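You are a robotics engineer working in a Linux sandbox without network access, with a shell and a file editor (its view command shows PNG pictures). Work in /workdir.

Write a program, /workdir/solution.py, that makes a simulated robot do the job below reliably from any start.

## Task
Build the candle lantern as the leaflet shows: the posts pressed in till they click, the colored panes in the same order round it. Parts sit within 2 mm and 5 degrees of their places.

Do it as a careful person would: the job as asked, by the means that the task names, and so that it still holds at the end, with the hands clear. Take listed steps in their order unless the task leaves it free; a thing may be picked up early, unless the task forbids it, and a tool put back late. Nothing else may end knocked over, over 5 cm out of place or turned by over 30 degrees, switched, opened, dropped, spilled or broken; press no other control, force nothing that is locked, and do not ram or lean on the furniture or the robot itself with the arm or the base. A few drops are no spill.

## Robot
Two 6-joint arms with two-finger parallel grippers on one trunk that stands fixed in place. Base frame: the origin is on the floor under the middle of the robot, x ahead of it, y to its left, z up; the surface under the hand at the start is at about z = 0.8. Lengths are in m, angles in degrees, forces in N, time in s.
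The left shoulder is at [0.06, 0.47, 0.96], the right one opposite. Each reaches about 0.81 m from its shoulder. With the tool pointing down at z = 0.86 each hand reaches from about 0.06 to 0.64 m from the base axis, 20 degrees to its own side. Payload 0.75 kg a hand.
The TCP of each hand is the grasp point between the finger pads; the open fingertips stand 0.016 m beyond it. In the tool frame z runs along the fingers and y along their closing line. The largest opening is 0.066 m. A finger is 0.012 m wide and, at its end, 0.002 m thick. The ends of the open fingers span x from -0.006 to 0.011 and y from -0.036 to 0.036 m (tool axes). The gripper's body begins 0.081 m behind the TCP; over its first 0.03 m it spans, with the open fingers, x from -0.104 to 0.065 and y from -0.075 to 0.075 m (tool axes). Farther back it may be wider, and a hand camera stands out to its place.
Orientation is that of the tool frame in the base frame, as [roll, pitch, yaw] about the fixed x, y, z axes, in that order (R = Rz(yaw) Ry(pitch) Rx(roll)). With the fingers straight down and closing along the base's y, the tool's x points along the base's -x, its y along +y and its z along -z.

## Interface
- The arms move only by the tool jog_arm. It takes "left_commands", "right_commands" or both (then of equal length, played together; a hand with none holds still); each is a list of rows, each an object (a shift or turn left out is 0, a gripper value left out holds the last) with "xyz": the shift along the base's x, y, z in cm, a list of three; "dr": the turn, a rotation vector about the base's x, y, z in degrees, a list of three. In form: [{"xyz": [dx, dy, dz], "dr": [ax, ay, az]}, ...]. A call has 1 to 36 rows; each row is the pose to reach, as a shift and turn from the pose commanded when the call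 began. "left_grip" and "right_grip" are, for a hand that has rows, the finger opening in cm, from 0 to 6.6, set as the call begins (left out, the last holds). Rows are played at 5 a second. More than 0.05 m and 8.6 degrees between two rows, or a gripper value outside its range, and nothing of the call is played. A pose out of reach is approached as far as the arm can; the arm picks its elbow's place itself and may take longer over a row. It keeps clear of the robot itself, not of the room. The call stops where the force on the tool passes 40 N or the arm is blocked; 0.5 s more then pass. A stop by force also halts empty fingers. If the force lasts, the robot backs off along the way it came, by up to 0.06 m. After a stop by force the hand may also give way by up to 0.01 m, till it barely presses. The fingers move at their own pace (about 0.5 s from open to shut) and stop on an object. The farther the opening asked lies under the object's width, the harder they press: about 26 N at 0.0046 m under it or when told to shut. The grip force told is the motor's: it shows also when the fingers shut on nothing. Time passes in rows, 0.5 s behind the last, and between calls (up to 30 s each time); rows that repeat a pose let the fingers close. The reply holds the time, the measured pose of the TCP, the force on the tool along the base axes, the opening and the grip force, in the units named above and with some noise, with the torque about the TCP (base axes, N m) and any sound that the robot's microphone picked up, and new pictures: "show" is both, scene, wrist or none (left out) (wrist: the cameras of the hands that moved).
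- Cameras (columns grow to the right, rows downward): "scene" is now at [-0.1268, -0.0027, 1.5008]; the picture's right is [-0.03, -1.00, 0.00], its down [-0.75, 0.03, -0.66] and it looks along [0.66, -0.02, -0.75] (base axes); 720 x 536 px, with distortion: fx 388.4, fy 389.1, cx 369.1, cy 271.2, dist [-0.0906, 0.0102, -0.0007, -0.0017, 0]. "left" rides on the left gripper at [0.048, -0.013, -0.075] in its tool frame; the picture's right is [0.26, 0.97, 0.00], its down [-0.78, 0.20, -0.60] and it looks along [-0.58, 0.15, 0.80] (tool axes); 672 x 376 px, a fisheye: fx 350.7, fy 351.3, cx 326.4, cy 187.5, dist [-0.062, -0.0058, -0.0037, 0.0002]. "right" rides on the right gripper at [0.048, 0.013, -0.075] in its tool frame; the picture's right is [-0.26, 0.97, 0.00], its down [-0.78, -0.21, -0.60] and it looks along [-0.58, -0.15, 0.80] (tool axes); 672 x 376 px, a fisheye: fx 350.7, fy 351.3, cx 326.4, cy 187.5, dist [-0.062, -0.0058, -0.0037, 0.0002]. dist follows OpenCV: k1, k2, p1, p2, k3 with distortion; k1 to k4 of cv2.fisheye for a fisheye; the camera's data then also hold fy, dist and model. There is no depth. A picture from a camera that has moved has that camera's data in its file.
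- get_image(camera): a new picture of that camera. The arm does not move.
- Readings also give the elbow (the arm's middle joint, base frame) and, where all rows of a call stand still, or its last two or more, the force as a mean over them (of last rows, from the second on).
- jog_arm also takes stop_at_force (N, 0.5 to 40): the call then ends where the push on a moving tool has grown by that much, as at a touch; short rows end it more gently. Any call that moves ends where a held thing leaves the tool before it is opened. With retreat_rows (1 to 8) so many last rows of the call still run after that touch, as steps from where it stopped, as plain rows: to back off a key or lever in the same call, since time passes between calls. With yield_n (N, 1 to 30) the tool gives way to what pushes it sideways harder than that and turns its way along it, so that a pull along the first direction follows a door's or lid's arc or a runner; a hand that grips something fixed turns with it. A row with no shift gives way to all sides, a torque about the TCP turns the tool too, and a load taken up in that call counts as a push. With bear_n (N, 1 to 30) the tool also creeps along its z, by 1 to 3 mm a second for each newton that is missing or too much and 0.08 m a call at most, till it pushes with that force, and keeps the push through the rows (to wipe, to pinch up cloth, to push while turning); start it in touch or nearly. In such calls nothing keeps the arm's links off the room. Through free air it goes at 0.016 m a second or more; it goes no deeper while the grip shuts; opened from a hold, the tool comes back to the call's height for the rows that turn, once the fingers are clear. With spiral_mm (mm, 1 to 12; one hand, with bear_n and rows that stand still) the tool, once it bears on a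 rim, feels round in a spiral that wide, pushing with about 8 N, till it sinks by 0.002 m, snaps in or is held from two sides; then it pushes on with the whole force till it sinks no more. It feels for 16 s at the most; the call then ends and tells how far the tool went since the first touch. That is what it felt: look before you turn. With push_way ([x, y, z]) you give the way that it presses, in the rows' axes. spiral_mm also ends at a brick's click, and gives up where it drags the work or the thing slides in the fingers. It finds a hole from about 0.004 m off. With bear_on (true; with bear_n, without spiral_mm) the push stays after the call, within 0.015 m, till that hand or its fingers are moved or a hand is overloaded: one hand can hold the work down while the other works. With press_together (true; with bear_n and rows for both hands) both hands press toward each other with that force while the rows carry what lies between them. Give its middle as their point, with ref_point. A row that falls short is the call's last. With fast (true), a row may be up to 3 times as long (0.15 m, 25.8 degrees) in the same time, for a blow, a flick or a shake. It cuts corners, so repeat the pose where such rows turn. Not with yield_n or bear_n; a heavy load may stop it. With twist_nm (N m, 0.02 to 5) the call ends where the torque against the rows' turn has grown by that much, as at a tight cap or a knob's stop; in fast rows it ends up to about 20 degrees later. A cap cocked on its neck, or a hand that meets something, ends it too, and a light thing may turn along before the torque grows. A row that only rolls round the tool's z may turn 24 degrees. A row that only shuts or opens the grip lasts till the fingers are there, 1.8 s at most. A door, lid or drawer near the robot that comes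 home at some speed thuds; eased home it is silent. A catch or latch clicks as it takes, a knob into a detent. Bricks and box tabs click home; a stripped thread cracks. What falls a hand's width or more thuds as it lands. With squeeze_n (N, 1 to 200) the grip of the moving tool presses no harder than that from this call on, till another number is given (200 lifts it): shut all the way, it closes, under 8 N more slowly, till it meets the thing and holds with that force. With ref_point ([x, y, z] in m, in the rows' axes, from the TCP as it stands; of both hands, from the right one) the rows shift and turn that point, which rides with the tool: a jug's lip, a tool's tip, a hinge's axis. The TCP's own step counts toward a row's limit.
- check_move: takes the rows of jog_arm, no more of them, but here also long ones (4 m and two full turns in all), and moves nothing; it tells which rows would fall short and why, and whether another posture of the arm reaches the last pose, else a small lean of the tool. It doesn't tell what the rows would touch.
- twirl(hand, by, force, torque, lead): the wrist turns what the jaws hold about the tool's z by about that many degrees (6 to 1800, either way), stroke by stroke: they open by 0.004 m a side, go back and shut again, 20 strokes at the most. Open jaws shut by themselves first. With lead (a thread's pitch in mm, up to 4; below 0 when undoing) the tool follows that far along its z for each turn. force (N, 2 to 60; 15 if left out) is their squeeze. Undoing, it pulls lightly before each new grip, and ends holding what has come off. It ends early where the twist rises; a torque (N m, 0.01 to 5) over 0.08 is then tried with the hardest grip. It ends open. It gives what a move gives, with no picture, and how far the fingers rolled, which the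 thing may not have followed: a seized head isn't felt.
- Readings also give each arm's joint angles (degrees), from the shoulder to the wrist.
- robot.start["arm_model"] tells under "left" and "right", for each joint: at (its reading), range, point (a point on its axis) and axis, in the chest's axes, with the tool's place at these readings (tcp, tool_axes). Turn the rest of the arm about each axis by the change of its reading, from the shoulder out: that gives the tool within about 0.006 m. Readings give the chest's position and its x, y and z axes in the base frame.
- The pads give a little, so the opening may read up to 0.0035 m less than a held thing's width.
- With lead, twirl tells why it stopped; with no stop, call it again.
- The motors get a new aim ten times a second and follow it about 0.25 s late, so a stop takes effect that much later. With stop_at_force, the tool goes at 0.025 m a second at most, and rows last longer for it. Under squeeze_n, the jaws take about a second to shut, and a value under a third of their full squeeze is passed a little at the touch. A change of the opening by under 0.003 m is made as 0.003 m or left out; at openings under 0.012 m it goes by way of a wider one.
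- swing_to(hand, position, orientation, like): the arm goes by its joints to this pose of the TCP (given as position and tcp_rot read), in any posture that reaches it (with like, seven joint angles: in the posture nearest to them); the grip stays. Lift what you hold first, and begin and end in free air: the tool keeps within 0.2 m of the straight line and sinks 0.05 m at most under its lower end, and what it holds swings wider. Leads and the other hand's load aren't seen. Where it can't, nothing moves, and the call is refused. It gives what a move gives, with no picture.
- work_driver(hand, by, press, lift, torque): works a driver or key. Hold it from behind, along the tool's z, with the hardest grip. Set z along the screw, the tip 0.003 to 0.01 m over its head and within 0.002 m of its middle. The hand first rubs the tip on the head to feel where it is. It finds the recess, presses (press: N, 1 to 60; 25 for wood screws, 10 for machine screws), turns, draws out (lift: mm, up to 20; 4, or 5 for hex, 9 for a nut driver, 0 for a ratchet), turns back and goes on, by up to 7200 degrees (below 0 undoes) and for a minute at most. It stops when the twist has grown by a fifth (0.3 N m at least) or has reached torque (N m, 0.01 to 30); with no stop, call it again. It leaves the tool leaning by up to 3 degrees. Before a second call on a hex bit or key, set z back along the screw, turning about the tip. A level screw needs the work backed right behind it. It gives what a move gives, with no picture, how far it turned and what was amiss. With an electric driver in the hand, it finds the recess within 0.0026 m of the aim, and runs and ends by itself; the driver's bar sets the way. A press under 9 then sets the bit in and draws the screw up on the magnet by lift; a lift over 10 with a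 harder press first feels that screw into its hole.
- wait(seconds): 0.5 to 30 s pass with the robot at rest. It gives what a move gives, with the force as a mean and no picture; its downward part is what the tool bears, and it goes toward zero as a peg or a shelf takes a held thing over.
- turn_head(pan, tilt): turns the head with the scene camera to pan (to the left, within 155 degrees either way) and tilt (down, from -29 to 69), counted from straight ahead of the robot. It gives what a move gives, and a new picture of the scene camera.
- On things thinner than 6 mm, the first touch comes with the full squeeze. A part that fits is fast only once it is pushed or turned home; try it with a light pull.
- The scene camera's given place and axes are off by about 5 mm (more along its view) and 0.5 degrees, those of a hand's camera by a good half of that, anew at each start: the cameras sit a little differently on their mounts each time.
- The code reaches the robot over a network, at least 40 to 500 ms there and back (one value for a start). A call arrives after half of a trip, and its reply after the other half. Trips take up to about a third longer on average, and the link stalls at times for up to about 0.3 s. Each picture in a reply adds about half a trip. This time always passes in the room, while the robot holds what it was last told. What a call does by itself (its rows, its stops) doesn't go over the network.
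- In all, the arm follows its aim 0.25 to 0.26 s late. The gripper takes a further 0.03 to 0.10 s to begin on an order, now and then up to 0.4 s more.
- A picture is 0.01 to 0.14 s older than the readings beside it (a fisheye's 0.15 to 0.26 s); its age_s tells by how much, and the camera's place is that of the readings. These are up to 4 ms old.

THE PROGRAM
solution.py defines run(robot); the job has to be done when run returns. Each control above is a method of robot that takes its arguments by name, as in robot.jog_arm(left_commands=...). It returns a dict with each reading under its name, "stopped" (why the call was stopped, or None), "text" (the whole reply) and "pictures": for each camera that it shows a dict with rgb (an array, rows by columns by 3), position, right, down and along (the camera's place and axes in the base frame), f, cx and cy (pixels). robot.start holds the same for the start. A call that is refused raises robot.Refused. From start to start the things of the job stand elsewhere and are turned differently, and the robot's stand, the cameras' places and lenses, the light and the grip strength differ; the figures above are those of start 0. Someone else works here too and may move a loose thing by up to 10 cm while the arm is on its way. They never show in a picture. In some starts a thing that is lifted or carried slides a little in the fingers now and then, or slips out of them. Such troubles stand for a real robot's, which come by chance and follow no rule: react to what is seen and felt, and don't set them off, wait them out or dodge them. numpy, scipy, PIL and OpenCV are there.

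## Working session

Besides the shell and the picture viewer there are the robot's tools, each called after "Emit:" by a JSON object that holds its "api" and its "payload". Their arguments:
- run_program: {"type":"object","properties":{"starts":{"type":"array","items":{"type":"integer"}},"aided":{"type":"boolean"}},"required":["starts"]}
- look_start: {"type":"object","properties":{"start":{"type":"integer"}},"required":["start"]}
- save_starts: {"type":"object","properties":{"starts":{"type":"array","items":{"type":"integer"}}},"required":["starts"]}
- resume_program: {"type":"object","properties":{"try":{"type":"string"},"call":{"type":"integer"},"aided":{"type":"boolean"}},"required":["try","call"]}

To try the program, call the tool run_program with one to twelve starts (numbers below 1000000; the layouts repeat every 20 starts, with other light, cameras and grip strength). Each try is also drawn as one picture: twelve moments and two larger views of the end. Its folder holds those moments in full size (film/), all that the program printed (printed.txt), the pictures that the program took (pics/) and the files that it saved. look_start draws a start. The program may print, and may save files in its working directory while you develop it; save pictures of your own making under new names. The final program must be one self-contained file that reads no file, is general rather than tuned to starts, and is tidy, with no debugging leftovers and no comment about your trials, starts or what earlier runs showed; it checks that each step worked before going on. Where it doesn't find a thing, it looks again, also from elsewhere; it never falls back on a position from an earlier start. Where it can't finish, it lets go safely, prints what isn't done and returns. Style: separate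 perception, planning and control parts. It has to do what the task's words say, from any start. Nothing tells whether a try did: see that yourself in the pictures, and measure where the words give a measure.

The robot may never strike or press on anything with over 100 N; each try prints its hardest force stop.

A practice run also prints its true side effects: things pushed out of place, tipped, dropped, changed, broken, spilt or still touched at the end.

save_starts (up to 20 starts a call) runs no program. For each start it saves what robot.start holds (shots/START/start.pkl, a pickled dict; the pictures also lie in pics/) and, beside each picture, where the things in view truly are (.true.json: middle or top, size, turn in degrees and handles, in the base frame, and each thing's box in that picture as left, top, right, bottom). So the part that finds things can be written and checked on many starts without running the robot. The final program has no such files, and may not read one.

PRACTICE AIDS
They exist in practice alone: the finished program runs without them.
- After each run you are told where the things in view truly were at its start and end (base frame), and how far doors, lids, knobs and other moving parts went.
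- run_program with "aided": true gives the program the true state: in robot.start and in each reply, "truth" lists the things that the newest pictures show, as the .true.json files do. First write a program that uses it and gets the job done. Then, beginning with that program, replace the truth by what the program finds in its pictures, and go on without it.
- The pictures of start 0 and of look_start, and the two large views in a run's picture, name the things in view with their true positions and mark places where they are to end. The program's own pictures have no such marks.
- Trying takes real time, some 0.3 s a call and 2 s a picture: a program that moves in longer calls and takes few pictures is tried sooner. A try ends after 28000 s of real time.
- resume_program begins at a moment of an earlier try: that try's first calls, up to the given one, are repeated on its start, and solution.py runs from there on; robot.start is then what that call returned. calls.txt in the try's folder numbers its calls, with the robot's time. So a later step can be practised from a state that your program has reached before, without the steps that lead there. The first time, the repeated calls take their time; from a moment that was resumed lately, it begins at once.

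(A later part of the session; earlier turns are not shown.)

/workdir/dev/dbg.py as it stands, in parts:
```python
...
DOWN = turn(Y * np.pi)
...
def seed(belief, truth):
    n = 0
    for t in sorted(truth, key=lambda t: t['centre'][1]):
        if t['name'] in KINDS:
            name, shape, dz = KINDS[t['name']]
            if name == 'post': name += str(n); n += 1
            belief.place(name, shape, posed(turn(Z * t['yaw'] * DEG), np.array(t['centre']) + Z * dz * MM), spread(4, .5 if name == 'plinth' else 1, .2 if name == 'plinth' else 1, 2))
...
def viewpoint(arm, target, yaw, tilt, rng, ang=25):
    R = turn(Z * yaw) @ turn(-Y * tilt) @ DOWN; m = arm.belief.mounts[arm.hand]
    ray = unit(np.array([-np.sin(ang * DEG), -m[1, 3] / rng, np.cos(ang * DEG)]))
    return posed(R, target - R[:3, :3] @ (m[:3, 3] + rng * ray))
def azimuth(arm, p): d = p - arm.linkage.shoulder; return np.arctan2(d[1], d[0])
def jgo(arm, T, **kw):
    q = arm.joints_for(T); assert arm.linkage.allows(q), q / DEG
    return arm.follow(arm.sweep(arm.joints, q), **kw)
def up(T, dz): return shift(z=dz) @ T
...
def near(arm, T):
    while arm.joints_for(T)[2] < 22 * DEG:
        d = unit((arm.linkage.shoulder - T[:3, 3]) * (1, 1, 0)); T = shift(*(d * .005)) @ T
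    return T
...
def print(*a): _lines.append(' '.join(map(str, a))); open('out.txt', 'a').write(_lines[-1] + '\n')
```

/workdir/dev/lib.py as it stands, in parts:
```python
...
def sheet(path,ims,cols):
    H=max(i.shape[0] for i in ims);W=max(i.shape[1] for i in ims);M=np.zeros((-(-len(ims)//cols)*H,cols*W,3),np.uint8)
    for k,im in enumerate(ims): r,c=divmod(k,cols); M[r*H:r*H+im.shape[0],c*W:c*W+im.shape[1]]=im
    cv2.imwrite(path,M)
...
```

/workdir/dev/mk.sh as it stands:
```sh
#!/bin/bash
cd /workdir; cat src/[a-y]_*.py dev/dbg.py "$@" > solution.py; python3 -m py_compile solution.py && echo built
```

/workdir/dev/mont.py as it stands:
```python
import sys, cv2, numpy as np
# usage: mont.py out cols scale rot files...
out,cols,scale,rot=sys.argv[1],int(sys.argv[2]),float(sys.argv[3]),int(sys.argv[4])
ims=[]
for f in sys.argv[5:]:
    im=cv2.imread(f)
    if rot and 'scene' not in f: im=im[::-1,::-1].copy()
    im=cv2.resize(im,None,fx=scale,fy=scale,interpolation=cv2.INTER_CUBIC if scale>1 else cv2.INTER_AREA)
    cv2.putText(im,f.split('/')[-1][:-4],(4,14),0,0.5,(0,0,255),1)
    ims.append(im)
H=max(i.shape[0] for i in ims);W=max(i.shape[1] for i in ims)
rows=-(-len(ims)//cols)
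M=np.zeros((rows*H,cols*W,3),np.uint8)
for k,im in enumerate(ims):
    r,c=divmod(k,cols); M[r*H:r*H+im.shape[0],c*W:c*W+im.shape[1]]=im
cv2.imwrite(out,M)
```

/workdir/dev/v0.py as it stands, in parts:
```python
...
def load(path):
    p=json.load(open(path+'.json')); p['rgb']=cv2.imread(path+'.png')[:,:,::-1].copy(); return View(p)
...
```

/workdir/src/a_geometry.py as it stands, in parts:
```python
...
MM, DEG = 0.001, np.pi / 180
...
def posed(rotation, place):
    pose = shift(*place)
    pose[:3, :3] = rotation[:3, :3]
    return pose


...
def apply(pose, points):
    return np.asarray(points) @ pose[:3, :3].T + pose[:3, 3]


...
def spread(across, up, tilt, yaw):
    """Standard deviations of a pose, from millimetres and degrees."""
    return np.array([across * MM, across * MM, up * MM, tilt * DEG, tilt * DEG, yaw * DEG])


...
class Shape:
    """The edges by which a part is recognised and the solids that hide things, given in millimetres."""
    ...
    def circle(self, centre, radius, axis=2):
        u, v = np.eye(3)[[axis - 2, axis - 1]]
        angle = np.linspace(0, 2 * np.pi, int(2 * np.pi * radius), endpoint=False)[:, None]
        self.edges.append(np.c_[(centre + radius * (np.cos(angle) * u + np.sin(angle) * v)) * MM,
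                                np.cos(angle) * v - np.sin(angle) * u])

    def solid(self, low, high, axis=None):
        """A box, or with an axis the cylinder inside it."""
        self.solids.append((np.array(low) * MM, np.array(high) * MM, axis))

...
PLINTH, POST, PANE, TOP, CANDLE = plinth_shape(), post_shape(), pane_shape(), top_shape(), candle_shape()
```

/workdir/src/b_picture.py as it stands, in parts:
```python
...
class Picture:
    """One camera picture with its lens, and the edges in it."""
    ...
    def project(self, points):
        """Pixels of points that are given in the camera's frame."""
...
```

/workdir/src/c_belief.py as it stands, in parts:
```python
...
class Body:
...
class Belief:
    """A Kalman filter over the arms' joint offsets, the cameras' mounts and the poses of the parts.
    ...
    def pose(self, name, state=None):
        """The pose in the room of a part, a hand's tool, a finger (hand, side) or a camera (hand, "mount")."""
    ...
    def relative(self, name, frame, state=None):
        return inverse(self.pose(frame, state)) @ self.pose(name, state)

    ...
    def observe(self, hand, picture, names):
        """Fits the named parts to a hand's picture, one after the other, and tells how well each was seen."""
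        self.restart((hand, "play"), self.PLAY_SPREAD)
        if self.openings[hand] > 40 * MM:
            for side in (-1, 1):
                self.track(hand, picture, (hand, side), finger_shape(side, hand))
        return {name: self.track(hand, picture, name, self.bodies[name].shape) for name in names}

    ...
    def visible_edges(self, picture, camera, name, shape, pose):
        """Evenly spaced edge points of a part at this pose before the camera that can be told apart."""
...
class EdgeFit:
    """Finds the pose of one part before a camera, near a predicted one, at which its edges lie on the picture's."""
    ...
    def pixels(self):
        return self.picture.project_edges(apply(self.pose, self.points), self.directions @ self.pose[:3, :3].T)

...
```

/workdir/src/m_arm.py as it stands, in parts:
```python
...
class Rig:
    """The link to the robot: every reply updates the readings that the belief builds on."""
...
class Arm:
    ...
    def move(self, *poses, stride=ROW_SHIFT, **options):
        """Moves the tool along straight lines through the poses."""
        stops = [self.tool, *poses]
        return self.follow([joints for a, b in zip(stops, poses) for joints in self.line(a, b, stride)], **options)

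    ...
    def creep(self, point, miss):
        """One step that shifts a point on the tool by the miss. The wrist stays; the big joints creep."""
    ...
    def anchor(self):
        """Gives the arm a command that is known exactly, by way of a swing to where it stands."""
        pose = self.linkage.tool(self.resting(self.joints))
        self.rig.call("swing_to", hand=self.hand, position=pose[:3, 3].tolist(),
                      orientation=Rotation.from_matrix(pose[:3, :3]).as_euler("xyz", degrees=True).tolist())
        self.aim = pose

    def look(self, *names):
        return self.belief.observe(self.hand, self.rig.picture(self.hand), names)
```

```bash
cd /workdir
ls shots/0 shots/0/pics; python3 - <<'E'
import json,numpy as np,glob
for s in range(20):
    T={}
    for f in glob.glob(f'shots/{s}/pics/*.true.json'):
        d=json.load(open(f)); d=d if isinstance(d,list) else d['things']
        for t in d: T[(t['name'],round(t.get('centre',t.get('top',[0,0]))[1],2))]=t
    g=lambda n:[t for k,t in T.items() if k[0]==n]
    def one(n):
        a=g(n); return (np.array(a[0]['centre'][:2]),a[0].get('yaw')) if a else (np.full(2,np.nan),np.nan)
    P,py=one('lantern plinth'); A,ay=one('post board'); Bq,by=one('pane board'); top,ty=one('lantern top'); lf,_=one('leaflet'); c,_=one('votive candle')
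    posts=np.array([t['centre'][:2] for t in g('grooved post')]); pk,_=one('pink pane'); ye,_=one('yellow pane')
    dl=lambda p:np.linalg.norm(p-(.06,.47)); dr=lambda p:np.linalg.norm(p-(.06,-.47))
    f=lambda v:'(%.3f,%.3f)'%tuple(v)
    print(s,'pl',f(P),'%4.0f'%py,'L%.2f R%.2f'%(dl(P),dr(P)),'postB',f(A),ay,'paneB',f(Bq),by,'gap y %.3f..%.3f near x %.3f %.3f'%(Bq[1]+.16,A[1]-.16,A[0]-.1025,Bq[0]-.1025),'top',f(top),'R%.2f'%dr(top),'pink R%.2f'%dr(pk),'post L%.2f'%max(map(dl,posts),default=0),'cand L%.2f'%dl(c),'leaf',f(lf))
E
```

```text
shots/0:
pics
start.pkl

shots/0/pics:
000_left.json
000_left.png
000_left.true.json
000_right.json
000_right.png
000_right.true.json
000_scene.json
000_scene.png
000_scene.true.json
0 pl (0.378,0.016)  165 L0.55 R0.58 postB (0.382,0.311) -92.0 paneB (0.368,-0.259) -91.0 gap y -0.099..0.151 near x 0.280 0.266 top (0.332,-0.189) R0.39 pink R0.41 post L0.46 cand L0.35 leaf (nan,nan)
1 pl (0.459,0.122)    3 L0.53 R0.71 postB (0.418,0.433) -87.0 paneB (0.440,-0.148) -89.0 gap y 0.012..0.273 near x 0.316 0.338 top (0.426,-0.046) R0.56 pink R0.52 post L0.44 cand L0.46 leaf (0.658,-0.140)
2 pl (0.344,0.000) -109 L0.55 R0.55 postB (0.380,0.260) -90.0 paneB (0.368,-0.325) -95.0 gap y -0.165..0.100 near x 0.278 0.266 top (0.374,-0.243) R0.39 pink R0.38 post L0.49 cand L0.57 leaf (nan,nan)
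3 pl (0.369,0.091)   -1 L0.49 R0.64 postB (0.378,0.347) -88.0 paneB (0.378,-0.231) -93.0 gap y -0.071..0.187 near x 0.276 0.276 top (0.336,-0.107) R0.46 pink R0.42 post L0.44 cand L0.32 leaf (nan,nan)
4 pl (0.345,0.080) -114 L0.48 R0.62 postB (0.369,0.391) -91.0 paneB (0.381,-0.205) -89.0 gap y -0.045..0.231 near x 0.267 0.279 top (0.323,-0.105) R0.45 pink R0.44 post L0.41 cand L0.35 leaf (0.608,-0.190)
5 pl (0.325,0.028)  176 L0.52 R0.56 postB (0.357,0.344) -89.0 paneB (0.369,-0.276) -95.0 gap y -0.116..0.184 near x 0.255 0.267 top (0.398,-0.142) R0.47 pink R0.40 post L0.42 cand L0.23 leaf (0.608,-0.240)
6 pl (0.465,-0.051) -168 L0.66 R0.58 postB (nan,nan) nan paneB (0.480,-0.351) -93.0 gap y -0.191..nan near x nan 0.378 top (0.506,-0.252) R0.50 pink R0.49 post L0.59 cand L0.49 leaf (nan,nan)
7 pl (0.455,-0.069)   14 L0.67 R0.56 postB (nan,nan) nan paneB (0.471,-0.379) -88.0 gap y -0.219..nan near x nan 0.368 top (0.468,-0.297) R0.44 pink R0.49 post L0.59 cand L0.47 leaf (0.708,-0.340)
8 pl (0.382,0.096)  109 L0.49 R0.65 postB (0.371,0.432) -93.0 paneB (0.366,-0.183) -92.0 gap y -0.023..0.272 near x 0.269 0.264 top (0.369,-0.101) R0.48 pink R0.44 post L0.39 cand L0.26 leaf (0.596,-0.143)
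9 pl (0.412,-0.011)  107 L0.60 R0.58 postB (nan,nan) nan paneB (0.414,-0.360) -90.0 gap y -0.200..nan near x nan 0.311 top (0.443,-0.221) R0.46 pink R0.43 post L0.53 cand L0.39 leaf (0.658,-0.290)
10 pl (0.491,0.028)  167 L0.62 R0.66 postB (nan,nan) nan paneB (nan,nan) nan gap y nan..nan near x nan nan top (0.526,-0.169) R0.55 pink R0.55 post L0.59 cand L0.59 leaf (nan,nan)
11 pl (0.355,-0.042) -101 L0.59 R0.52 postB (0.380,0.222) -90.0 paneB (0.381,-0.328) -93.0 gap y -0.168..0.062 near x 0.278 0.279 top (0.306,-0.250) R0.33 pink R0.40 post L0.51 cand L0.36 leaf (nan,nan)
12 pl (0.346,0.075)  -56 L0.49 R0.62 postB (0.378,0.360) -91.0 paneB (0.380,-0.214) -93.0 gap y -0.054..0.200 near x 0.276 0.278 top (0.306,-0.144) R0.41 pink R0.43 post L0.43 cand L0.46 leaf (nan,nan)
13 pl (0.435,-0.005)  -20 L0.61 R0.60 postB (nan,nan) nan paneB (0.472,-0.275) -87.0 gap y -0.115..nan near x nan 0.369 top (0.504,-0.197) R0.52 pink R0.51 post L0.53 cand L0.49 leaf (0.708,-0.240)
14 pl (0.443,-0.063)  122 L0.66 R0.56 postB (nan,nan) nan paneB (0.480,-0.370) -90.0 gap y -0.210..nan near x nan 0.378 top (0.400,-0.237) R0.41 pink R0.50 post L0.60 cand L0.43 leaf (0.708,-0.340)
15 pl (0.424,0.091)  -33 L0.53 R0.67 postB (0.399,0.379) -90.0 paneB (0.417,-0.226) -93.0 gap y -0.066..0.219 near x 0.297 0.315 top (0.459,-0.097) R0.55 pink R0.46 post L0.44 cand L0.33 leaf (nan,nan)
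16 pl (0.419,0.062) -102 L0.54 R0.64 postB (0.404,0.349) -88.0 paneB (0.432,-0.236) -90.0 gap y -0.076..0.189 near x 0.302 0.330 top (0.357,-0.169) R0.42 pink R0.48 post L0.46 cand L0.39 leaf (0.658,-0.190)
17 pl (0.498,0.087)  -24 L0.58 R0.71 postB (0.480,0.360) -90.0 paneB (0.483,-0.194) -89.0 gap y -0.034..0.200 near x 0.378 0.381 top (0.434,-0.117) R0.51 pink R0.54 post L0.52 cand L0.37 leaf (nan,nan)
18 pl (0.352,0.118) -155 L0.46 R0.66 postB (0.378,0.382) -89.0 paneB (0.361,-0.184) -88.0 gap y -0.024..0.222 near x 0.276 0.259 top (0.396,-0.111) R0.49 pink R0.44 post L0.42 cand L0.31 leaf (0.608,-0.140)
19 pl (0.527,0.084)  -27 L0.61 R0.72 postB (0.520,0.371) -90.0 paneB (nan,nan) nan gap y nan..0.211 near x 0.418 nan top (0.542,-0.090) R0.61 pink R0.58 post L0.55 cand L0.46 leaf (nan,nan)
```

```bash
cd /workdir
cat > dev/x6.py <<'E'
def experiment(robot):
    rig = Rig(robot); B = rig.belief; seed(B, robot.start['truth']); L, R = rig.arms['left'], rig.arms['right']
    for a in (L, R): a.anchor()
    jgo(R, posed(DOWN, (.3, -.6, 1.08)))
    C = B.pose('plinth')[:3, 3]; az = azimuth(L, C)
    for dy, t, r in ((0, 0, .24), (40, 10, .22)):
        jgo(L, near(L, viewpoint(L, C, az + dy * DEG, t * DEG, r, 30))); L.look('plinth')
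    jgo(L, near(L, viewpoint(L, C, az, 25 * DEG, .16, 35))); L.look('plinth')
    C = B.pose('candle')[:3, 3] + Z * .02; az = azimuth(L, C); L.move(near(L, up(L.tool, .1)))
    for dy, t, r in ((0, 0, .24), (-50, 15, .2), (-60, 30, .16)):
        jgo(L, near(L, viewpoint(L, C, az + dy * DEG, t * DEG, r, 33))); L.look('candle')
    L.move(near(L, up(L.tool, .12))); jgo(L, posed(DOWN, (.3, .6, 1.08)))
    C = B.pose('top')[:3, 3]; az = azimuth(R, C)
    for dy, t, r in ((0, 0, .26), (40, 10, .24), (-30, 25, .22)):
        jgo(R, near(R, viewpoint(R, C + Z * .02, az + dy * DEG, t * DEG, r, 30))); R.look('top')
    C = B.pose('blue')[:3, 3] + Z * .05; R.move(near(R, up(R.tool, .08)))
    for y, t, r in ((0, 0, .25), (90, 0, .22), (-90, 0, .22), (150, 0, .25)):
        jgo(R, near(R, viewpoint(R, C, y * DEG, t * DEG, r, 30))); R.look('yellow', 'blue', 'green', 'pink')
E
dev/mk.sh dev/x6.py
```

```text
built
```

Emit:
{"api": "run_program", "payload": {"starts": [4], "aided": true}}

```text
start 4: the program ran to its end; ended at 76 s after 34 calls; force stops 0; side effects: none; picture: runs/017_start4/film.png
truly, at the start (base frame, m): lantern plinth middle [0.345, 0.08, 0.809], turned -114.0 degrees; votive candle middle [0.369, 0.306, 0.832], turned -104.0 degrees; blue pane middle [0.357, -0.27, 0.857], turned -89.0 degrees; pink pane middle [0.457, -0.269, 0.857], turned -89.0 degrees; yellow pane middle [0.307, -0.271, 0.857], turned -89.0 degrees; green pane middle [0.407, -0.269, 0.857], turned -89.0 degrees; lantern top middle [0.323, -0.105, 0.836], turned 135.0 degrees; grooved post middle [0.427, 0.495, 0.87], turned -91.0 degrees; grooved post middle [0.425, 0.425, 0.87], turned -91.0 degrees; grooved post middle [0.424, 0.355, 0.87], turned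 -91.0 degrees; grooved post middle [0.422, 0.285, 0.87], turned -91.0 degrees; pane board middle [0.381, -0.205, 0.81], turned -89.0 degrees; leaflet middle [0.608, -0.19, 0.933], turned -90.0 degrees; self-inking stamp middle [0.55, 0.22, 0.835], turned -90.0 degrees; open ink pad middle [0.555, 0.11, 0.807], turned -90.0 degrees; post board middle [0.369, 0.391, 0.81], turned -91.0 degrees
truly, at the end (base frame, m): lantern plinth middle [0.345, 0.08, 0.809], turned -114.0 degrees; votive candle middle [0.369, 0.306, 0.832], turned -104.0 degrees; blue pane middle [0.357, -0.27, 0.857], turned -89.0 degrees; pink pane middle [0.457, -0.269, 0.857], turned -89.0 degrees; yellow pane middle [0.307, -0.271, 0.857], turned -89.0 degrees; green pane middle [0.407, -0.269, 0.857], turned -89.0 degrees; lantern top middle [0.323, -0.105, 0.836], turned 135.0 degrees; grooved post middle [0.427, 0.495, 0.87], turned -91.0 degrees; grooved post middle [0.425, 0.425, 0.871], turned -90.0 degrees; grooved post middle [0.424, 0.355, 0.87], turned -91.0 degrees; grooved post middle [0.422, 0.285, 0.87], turned -91.0 degrees; pane board middle [0.381, -0.205, 0.81], turned -89.0 degrees; leaflet middle [0.608, -0.19, 0.933], turned -90.0 degrees; post board middle [0.369, 0.391, 0.81], turned -91.0 degrees; gift tag middle [0.57, 0.535, 0.8], turned -95.0 degrees; gift tag middle [0.58, 0.615, 0.8], turned -84.0 degrees
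```

```bash
cd /workdir && cat runs/017_start4/out.txt; ls runs/017_start4/pics; python3 dev/mont.py tmp/m.png 3 0.9 1 $(ls runs/017_start4/pics/*.png | tail -11)
```

```text
  look 5 left plinth:245/0.98
  look 7 left plinth:279/0.96
  look 9 left plinth:288/0.89
  look 12 left candle:89/0.67
  look 14 left candle:110/0.59
  look 16 left candle:134/0.46
  look 20 right top:230/0.89
  look 22 right top:267/0.93
  look 24 right top:322/0.95
  look 27 right yellow:117/0.97 blue:114/0.96 green:79/0.95 pink:41/1.00
  look 29 right yellow:69/0.91 blue:121/0.90 green:128/0.95 pink:69/0.94
  look 31 right yellow:126/0.91 blue:125/0.96 green:94/0.90 pink:33/0.91
  look 34 right yellow:64/1.00 blue:110/0.81 green:110/0.88 pink:80/0.99
000_left.json
000_left.png
000_right.json
000_right.png
000_scene.json
000_scene.png
006_left.json
006_left.png
009_left.json
009_left.png
011_left.json
011_left.png
015_left.json
015_left.png
018_left.json
018_left.png
020_left.json
020_left.png
026_right.json
026_right.png
028_right.json
028_right.png
031_right.json
031_right.png
034_right.json
034_right.png
037_right.json
037_right.png
040_right.json
040_right.png
044_right.json
044_right.png
```

View /workdir/tmp/m.png

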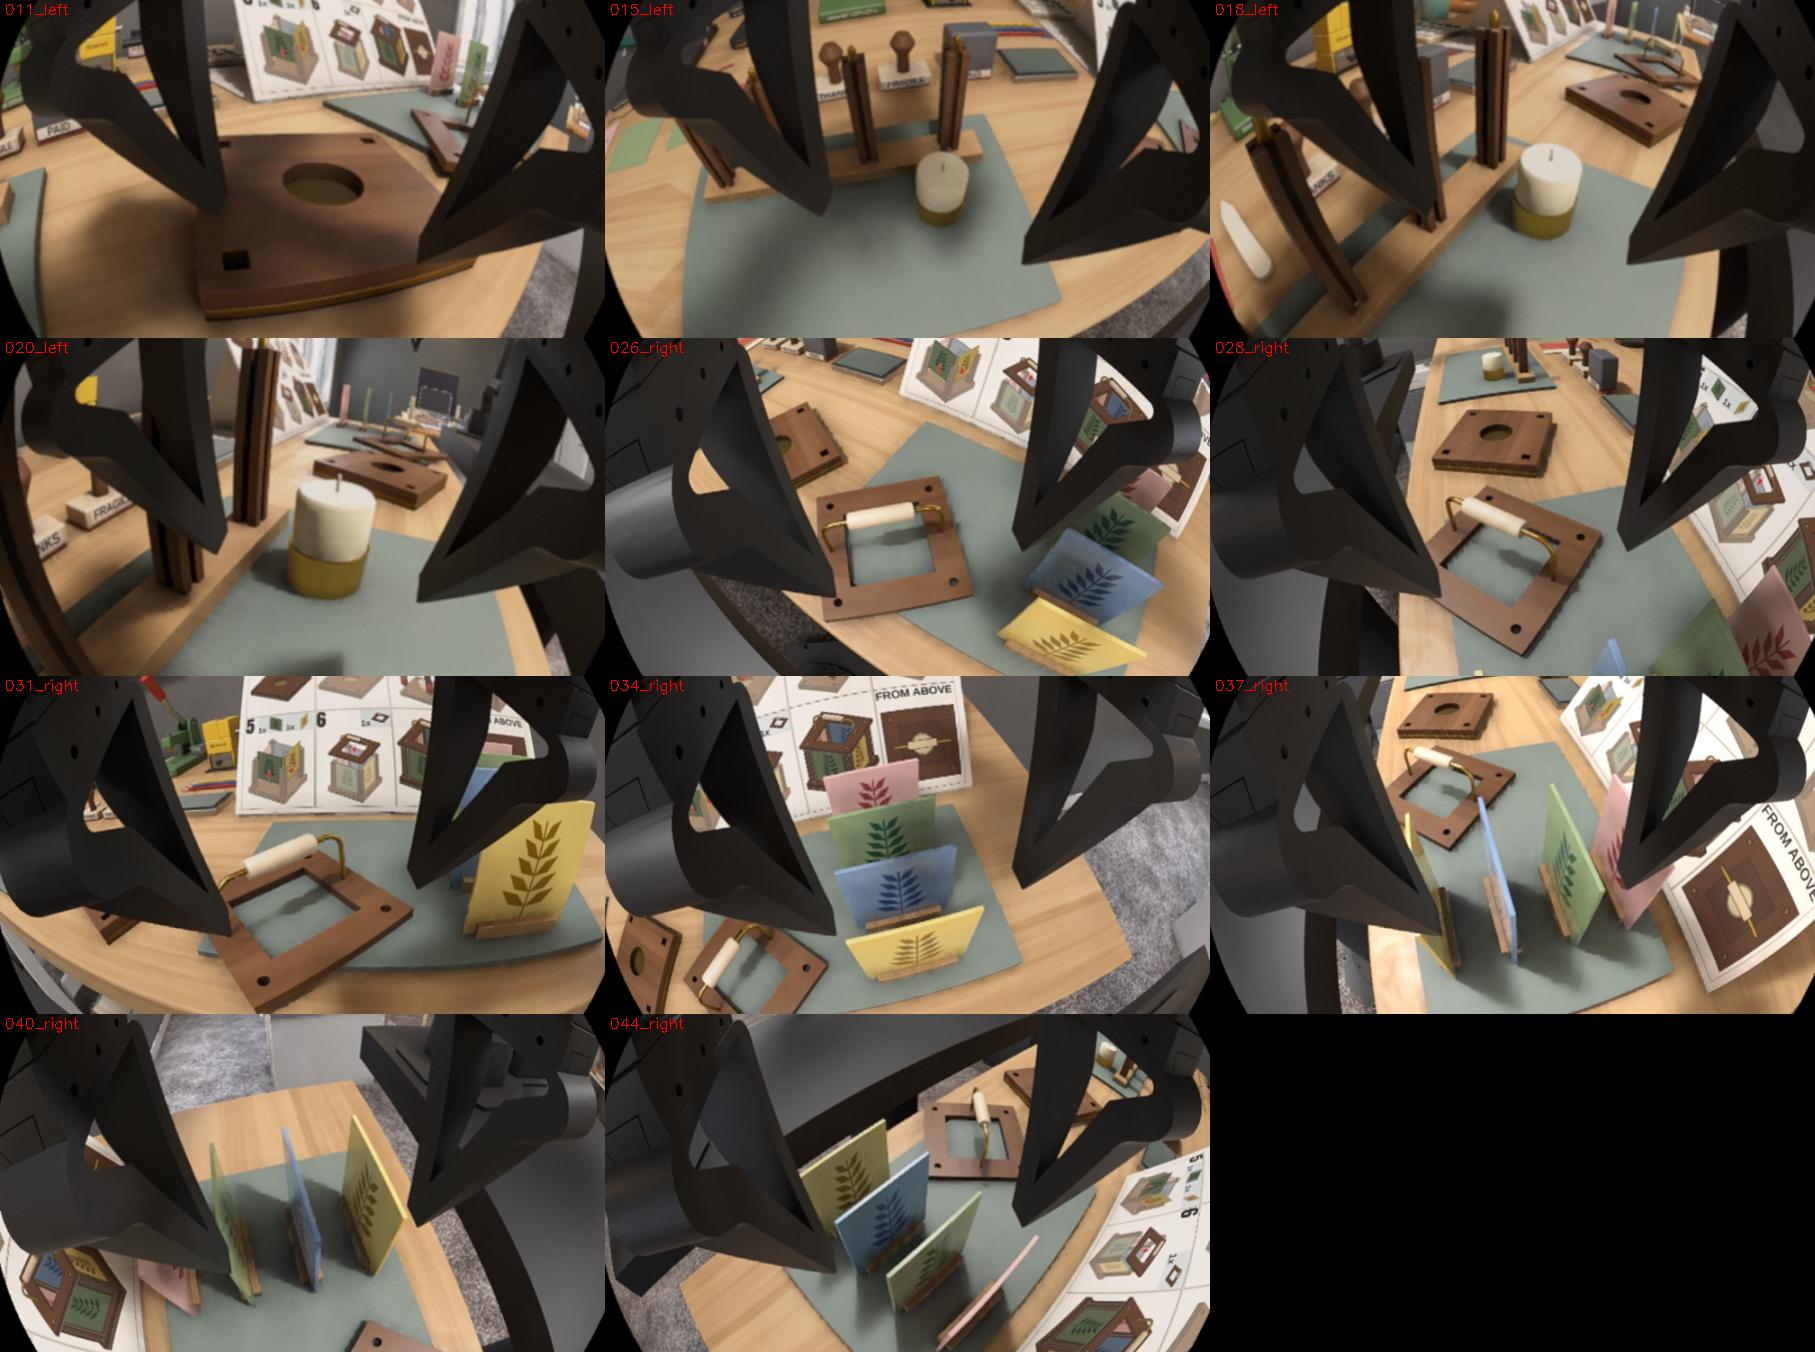

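```bash
cd /workdir && cat >> dev/lib.py <<'E'
SHAPES=lambda n: {'plinth':PLINTH,'candle':CANDLE,'top':TOP}.get(n, POST if n.startswith('post') else PANE)
def loadpic(path):
    d=json.load(open(path[:-4]+'.json')); d['rgb']=cv2.imread(path)[:,:,::-1]; return d
def lookdata(run,n):
    """belief before look n, the picture, hand, names"""
    hand,names,before=pickle.load(open(f'{run}/bel_{n:03d}.pkl','rb')); mean,cov,blocks,bodies,joints,openings,mounts=pickle.loads(before)
    B=Belief(mounts); B.mean,B.covariance,B.blocks,B.joints,B.openings=mean,cov,blocks,joints,openings
    for k,(p,par,sl) in bodies.items(): B.bodies[k]=Body(SHAPES(k),p,par,sl)
    L=pickle.load(open(run+'/log.pkl','rb')); k=sum(1 for x in L[:n+1] if x[0]=='get_image' and x[1]['camera']==hand)
    return B,Picture(loadpic(sorted(glob.glob(f'{run}/pics/*_{hand}.png'))[k])),hand,names
def zoom(pic,sets,centre,half,size=600,flip=True):
    s=size/(2*half); x,y=centre
    M=np.array([[s,0,-(x-half)*s+(s-1)/2*0],[0,s,-(y-half)*s]]); im=cv2.warpAffine((255*(pic.rgb[:,:,::-1]/255.)**.7).astype(np.uint8),M,(size,size),flags=cv2.INTER_CUBIC)
    for uv,col in sets:
        for u in np.asarray(uv).reshape(-1,2):
            if np.all(np.abs(u)<3000): cv2.circle(im,tuple(np.round((M@[*u,1])*16).astype(int).tolist()),18,col,-1,cv2.LINE_AA,4)
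    return im[::-1,::-1].copy() if flip else im
E
cat > dev/m4.py <<'E'
exec(open('dev/lib.py').read())
run='runs/017_start4'
D=[lookdata(run,n) for n in (12,14,16)]
def shp(r0,h0,r1,h1):
    s=Shape(); s.solid((-r0,-r0,0),(r0,r0,h0),axis=2); s.solid((-r1,-r1,h0),(r1,r1,h1),axis=2)
    for z,r in ((0,r0),(h0,r0),(h0,r1),(h1,r1)): s.circle((0,0,z),r)
    return s
res=[]
for r0,h0,r1,h1 in itertools.product((20,),(16,18,20),(18.5,19,19.5),(40,42,44,46,48)):
    m=[]
    for B,pic,h,_ in D:
        T=B.relative('candle',(h,'mount')); S=shp(r0,h0,r1,h1)
        f=EdgeFit(pic,T,np.diag(spread(2,2,.7,.01)**2),lambda p:B.visible_edges(pic,(h,'mount'),'candle',S,p)); f.run(B.random); m.append(f.sighting.match)
    res.append((np.mean(m).round(2),r0,h0,r1,h1,np.round(m,2)))
res.sort(key=lambda r:-r[0])
for r in res[:6]: print(r)
S=shp(*res[0][1:5]); ims=[]
for B,pic,h,_ in D:
    T=B.relative('candle',(h,'mount'))
    f=EdgeFit(pic,T,np.diag(spread(2,2,.7,.01)**2),lambda p:B.visible_edges(pic,(h,'mount'),'candle',S,p)); f.run(B.random)
    ims.append(zoom(pic,[(f.pixels()[0],(0,255,0))],pic.project(apply(f.pose,(0,0,.024))),85,500))
B,pic,h,_=lookdata(run,9); B.observe(h,pic,['plinth']); T=B.relative('plinth',(h,'mount')); a=np.arange(0,6.28,.1)
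ims.append(zoom(pic,[(pic.project(apply(T,np.c_[20.85*np.cos(a),20.85*np.sin(a),0*a-d]*MM)),c) for d,c in ((0,(0,255,0)),(8,(0,0,255)),(10,(255,0,0)),(12,(0,255,255)))],pic.project(T[:3,3]),60,500))
sheet('tmp/m.png',ims,4)
E
python3 dev/m4.py
```

```text
(np.float64(0.79), 20, 18, 19, 48, array([0.79, 0.79, 0.8 ]))
(np.float64(0.78), 20, 16, 18.5, 48, array([0.77, 0.78, 0.78]))
(np.float64(0.78), 20, 18, 18.5, 48, array([0.78, 0.77, 0.8 ]))
(np.float64(0.78), 20, 20, 18.5, 48, array([0.75, 0.8 , 0.79]))
(np.float64(0.77), 20, 16, 19, 48, array([0.76, 0.75, 0.79]))
(np.float64(0.77), 20, 20, 19, 48, array([0.75, 0.75, 0.81]))
```

View /workdir/tmp/m.png

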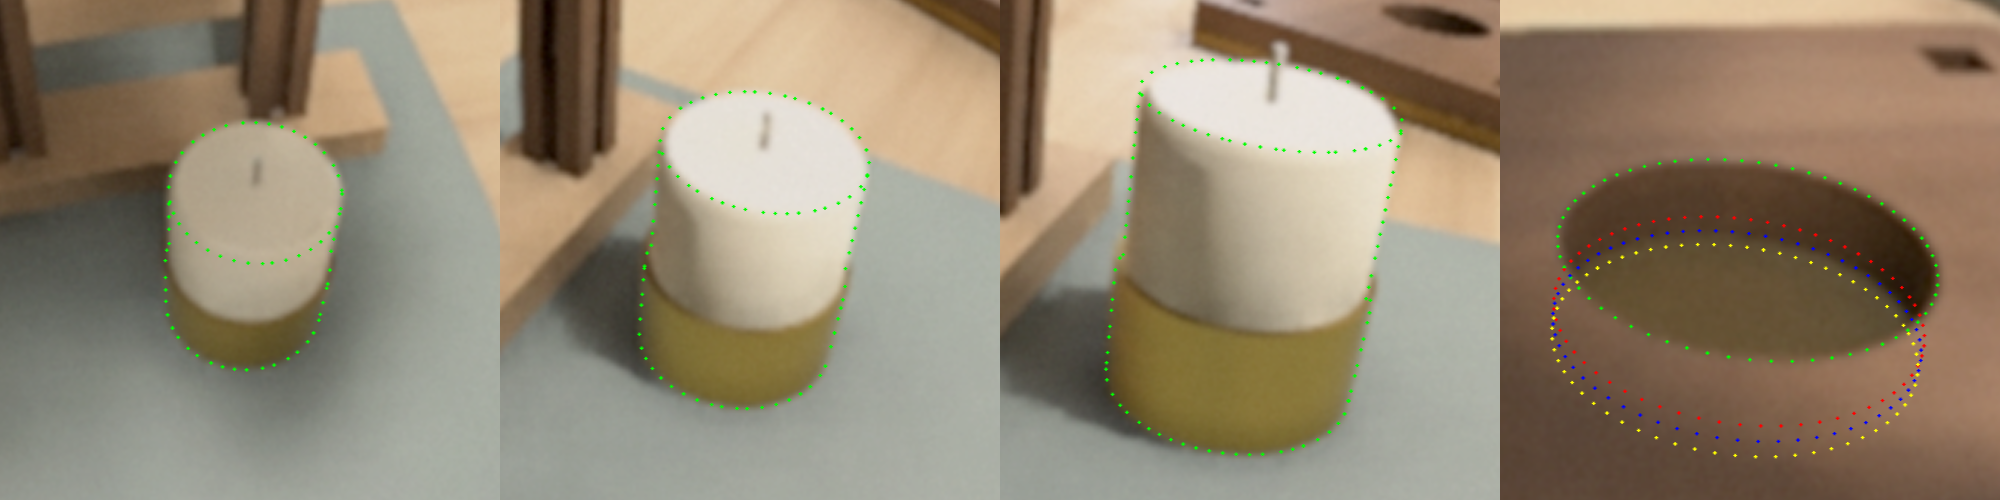

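```bash
cd /workdir && sed -i 's/((0,r0),(h0,r0),(h0,r1),(h1,r1))/((0,r0),(h0,r0),(h1,r1))/; s/itertools.product((20,),(16,18,20),(18.5,19,19.5),(40,42,44,46,48))/itertools.product((20,),(20,21,22,23),(18.2,18.5,18.8),(47.5,48,48.5))/' dev/m4.py && python3 dev/m4.py
```

```text
(np.float64(0.79), 20, 23, 18.5, 47.5, array([0.76, 0.8 , 0.82]))
(np.float64(0.79), 20, 23, 18.8, 47.5, array([0.78, 0.77, 0.83]))
(np.float64(0.78), 20, 23, 18.5, 48, array([0.73, 0.81, 0.8 ]))
(np.float64(0.78), 20, 23, 18.8, 48, array([0.75, 0.79, 0.79]))
(np.float64(0.78), 20, 23, 18.8, 48.5, array([0.74, 0.8 , 0.81]))
(np.float64(0.77), 20, 23, 18.5, 48.5, array([0.75, 0.77, 0.78]))
```

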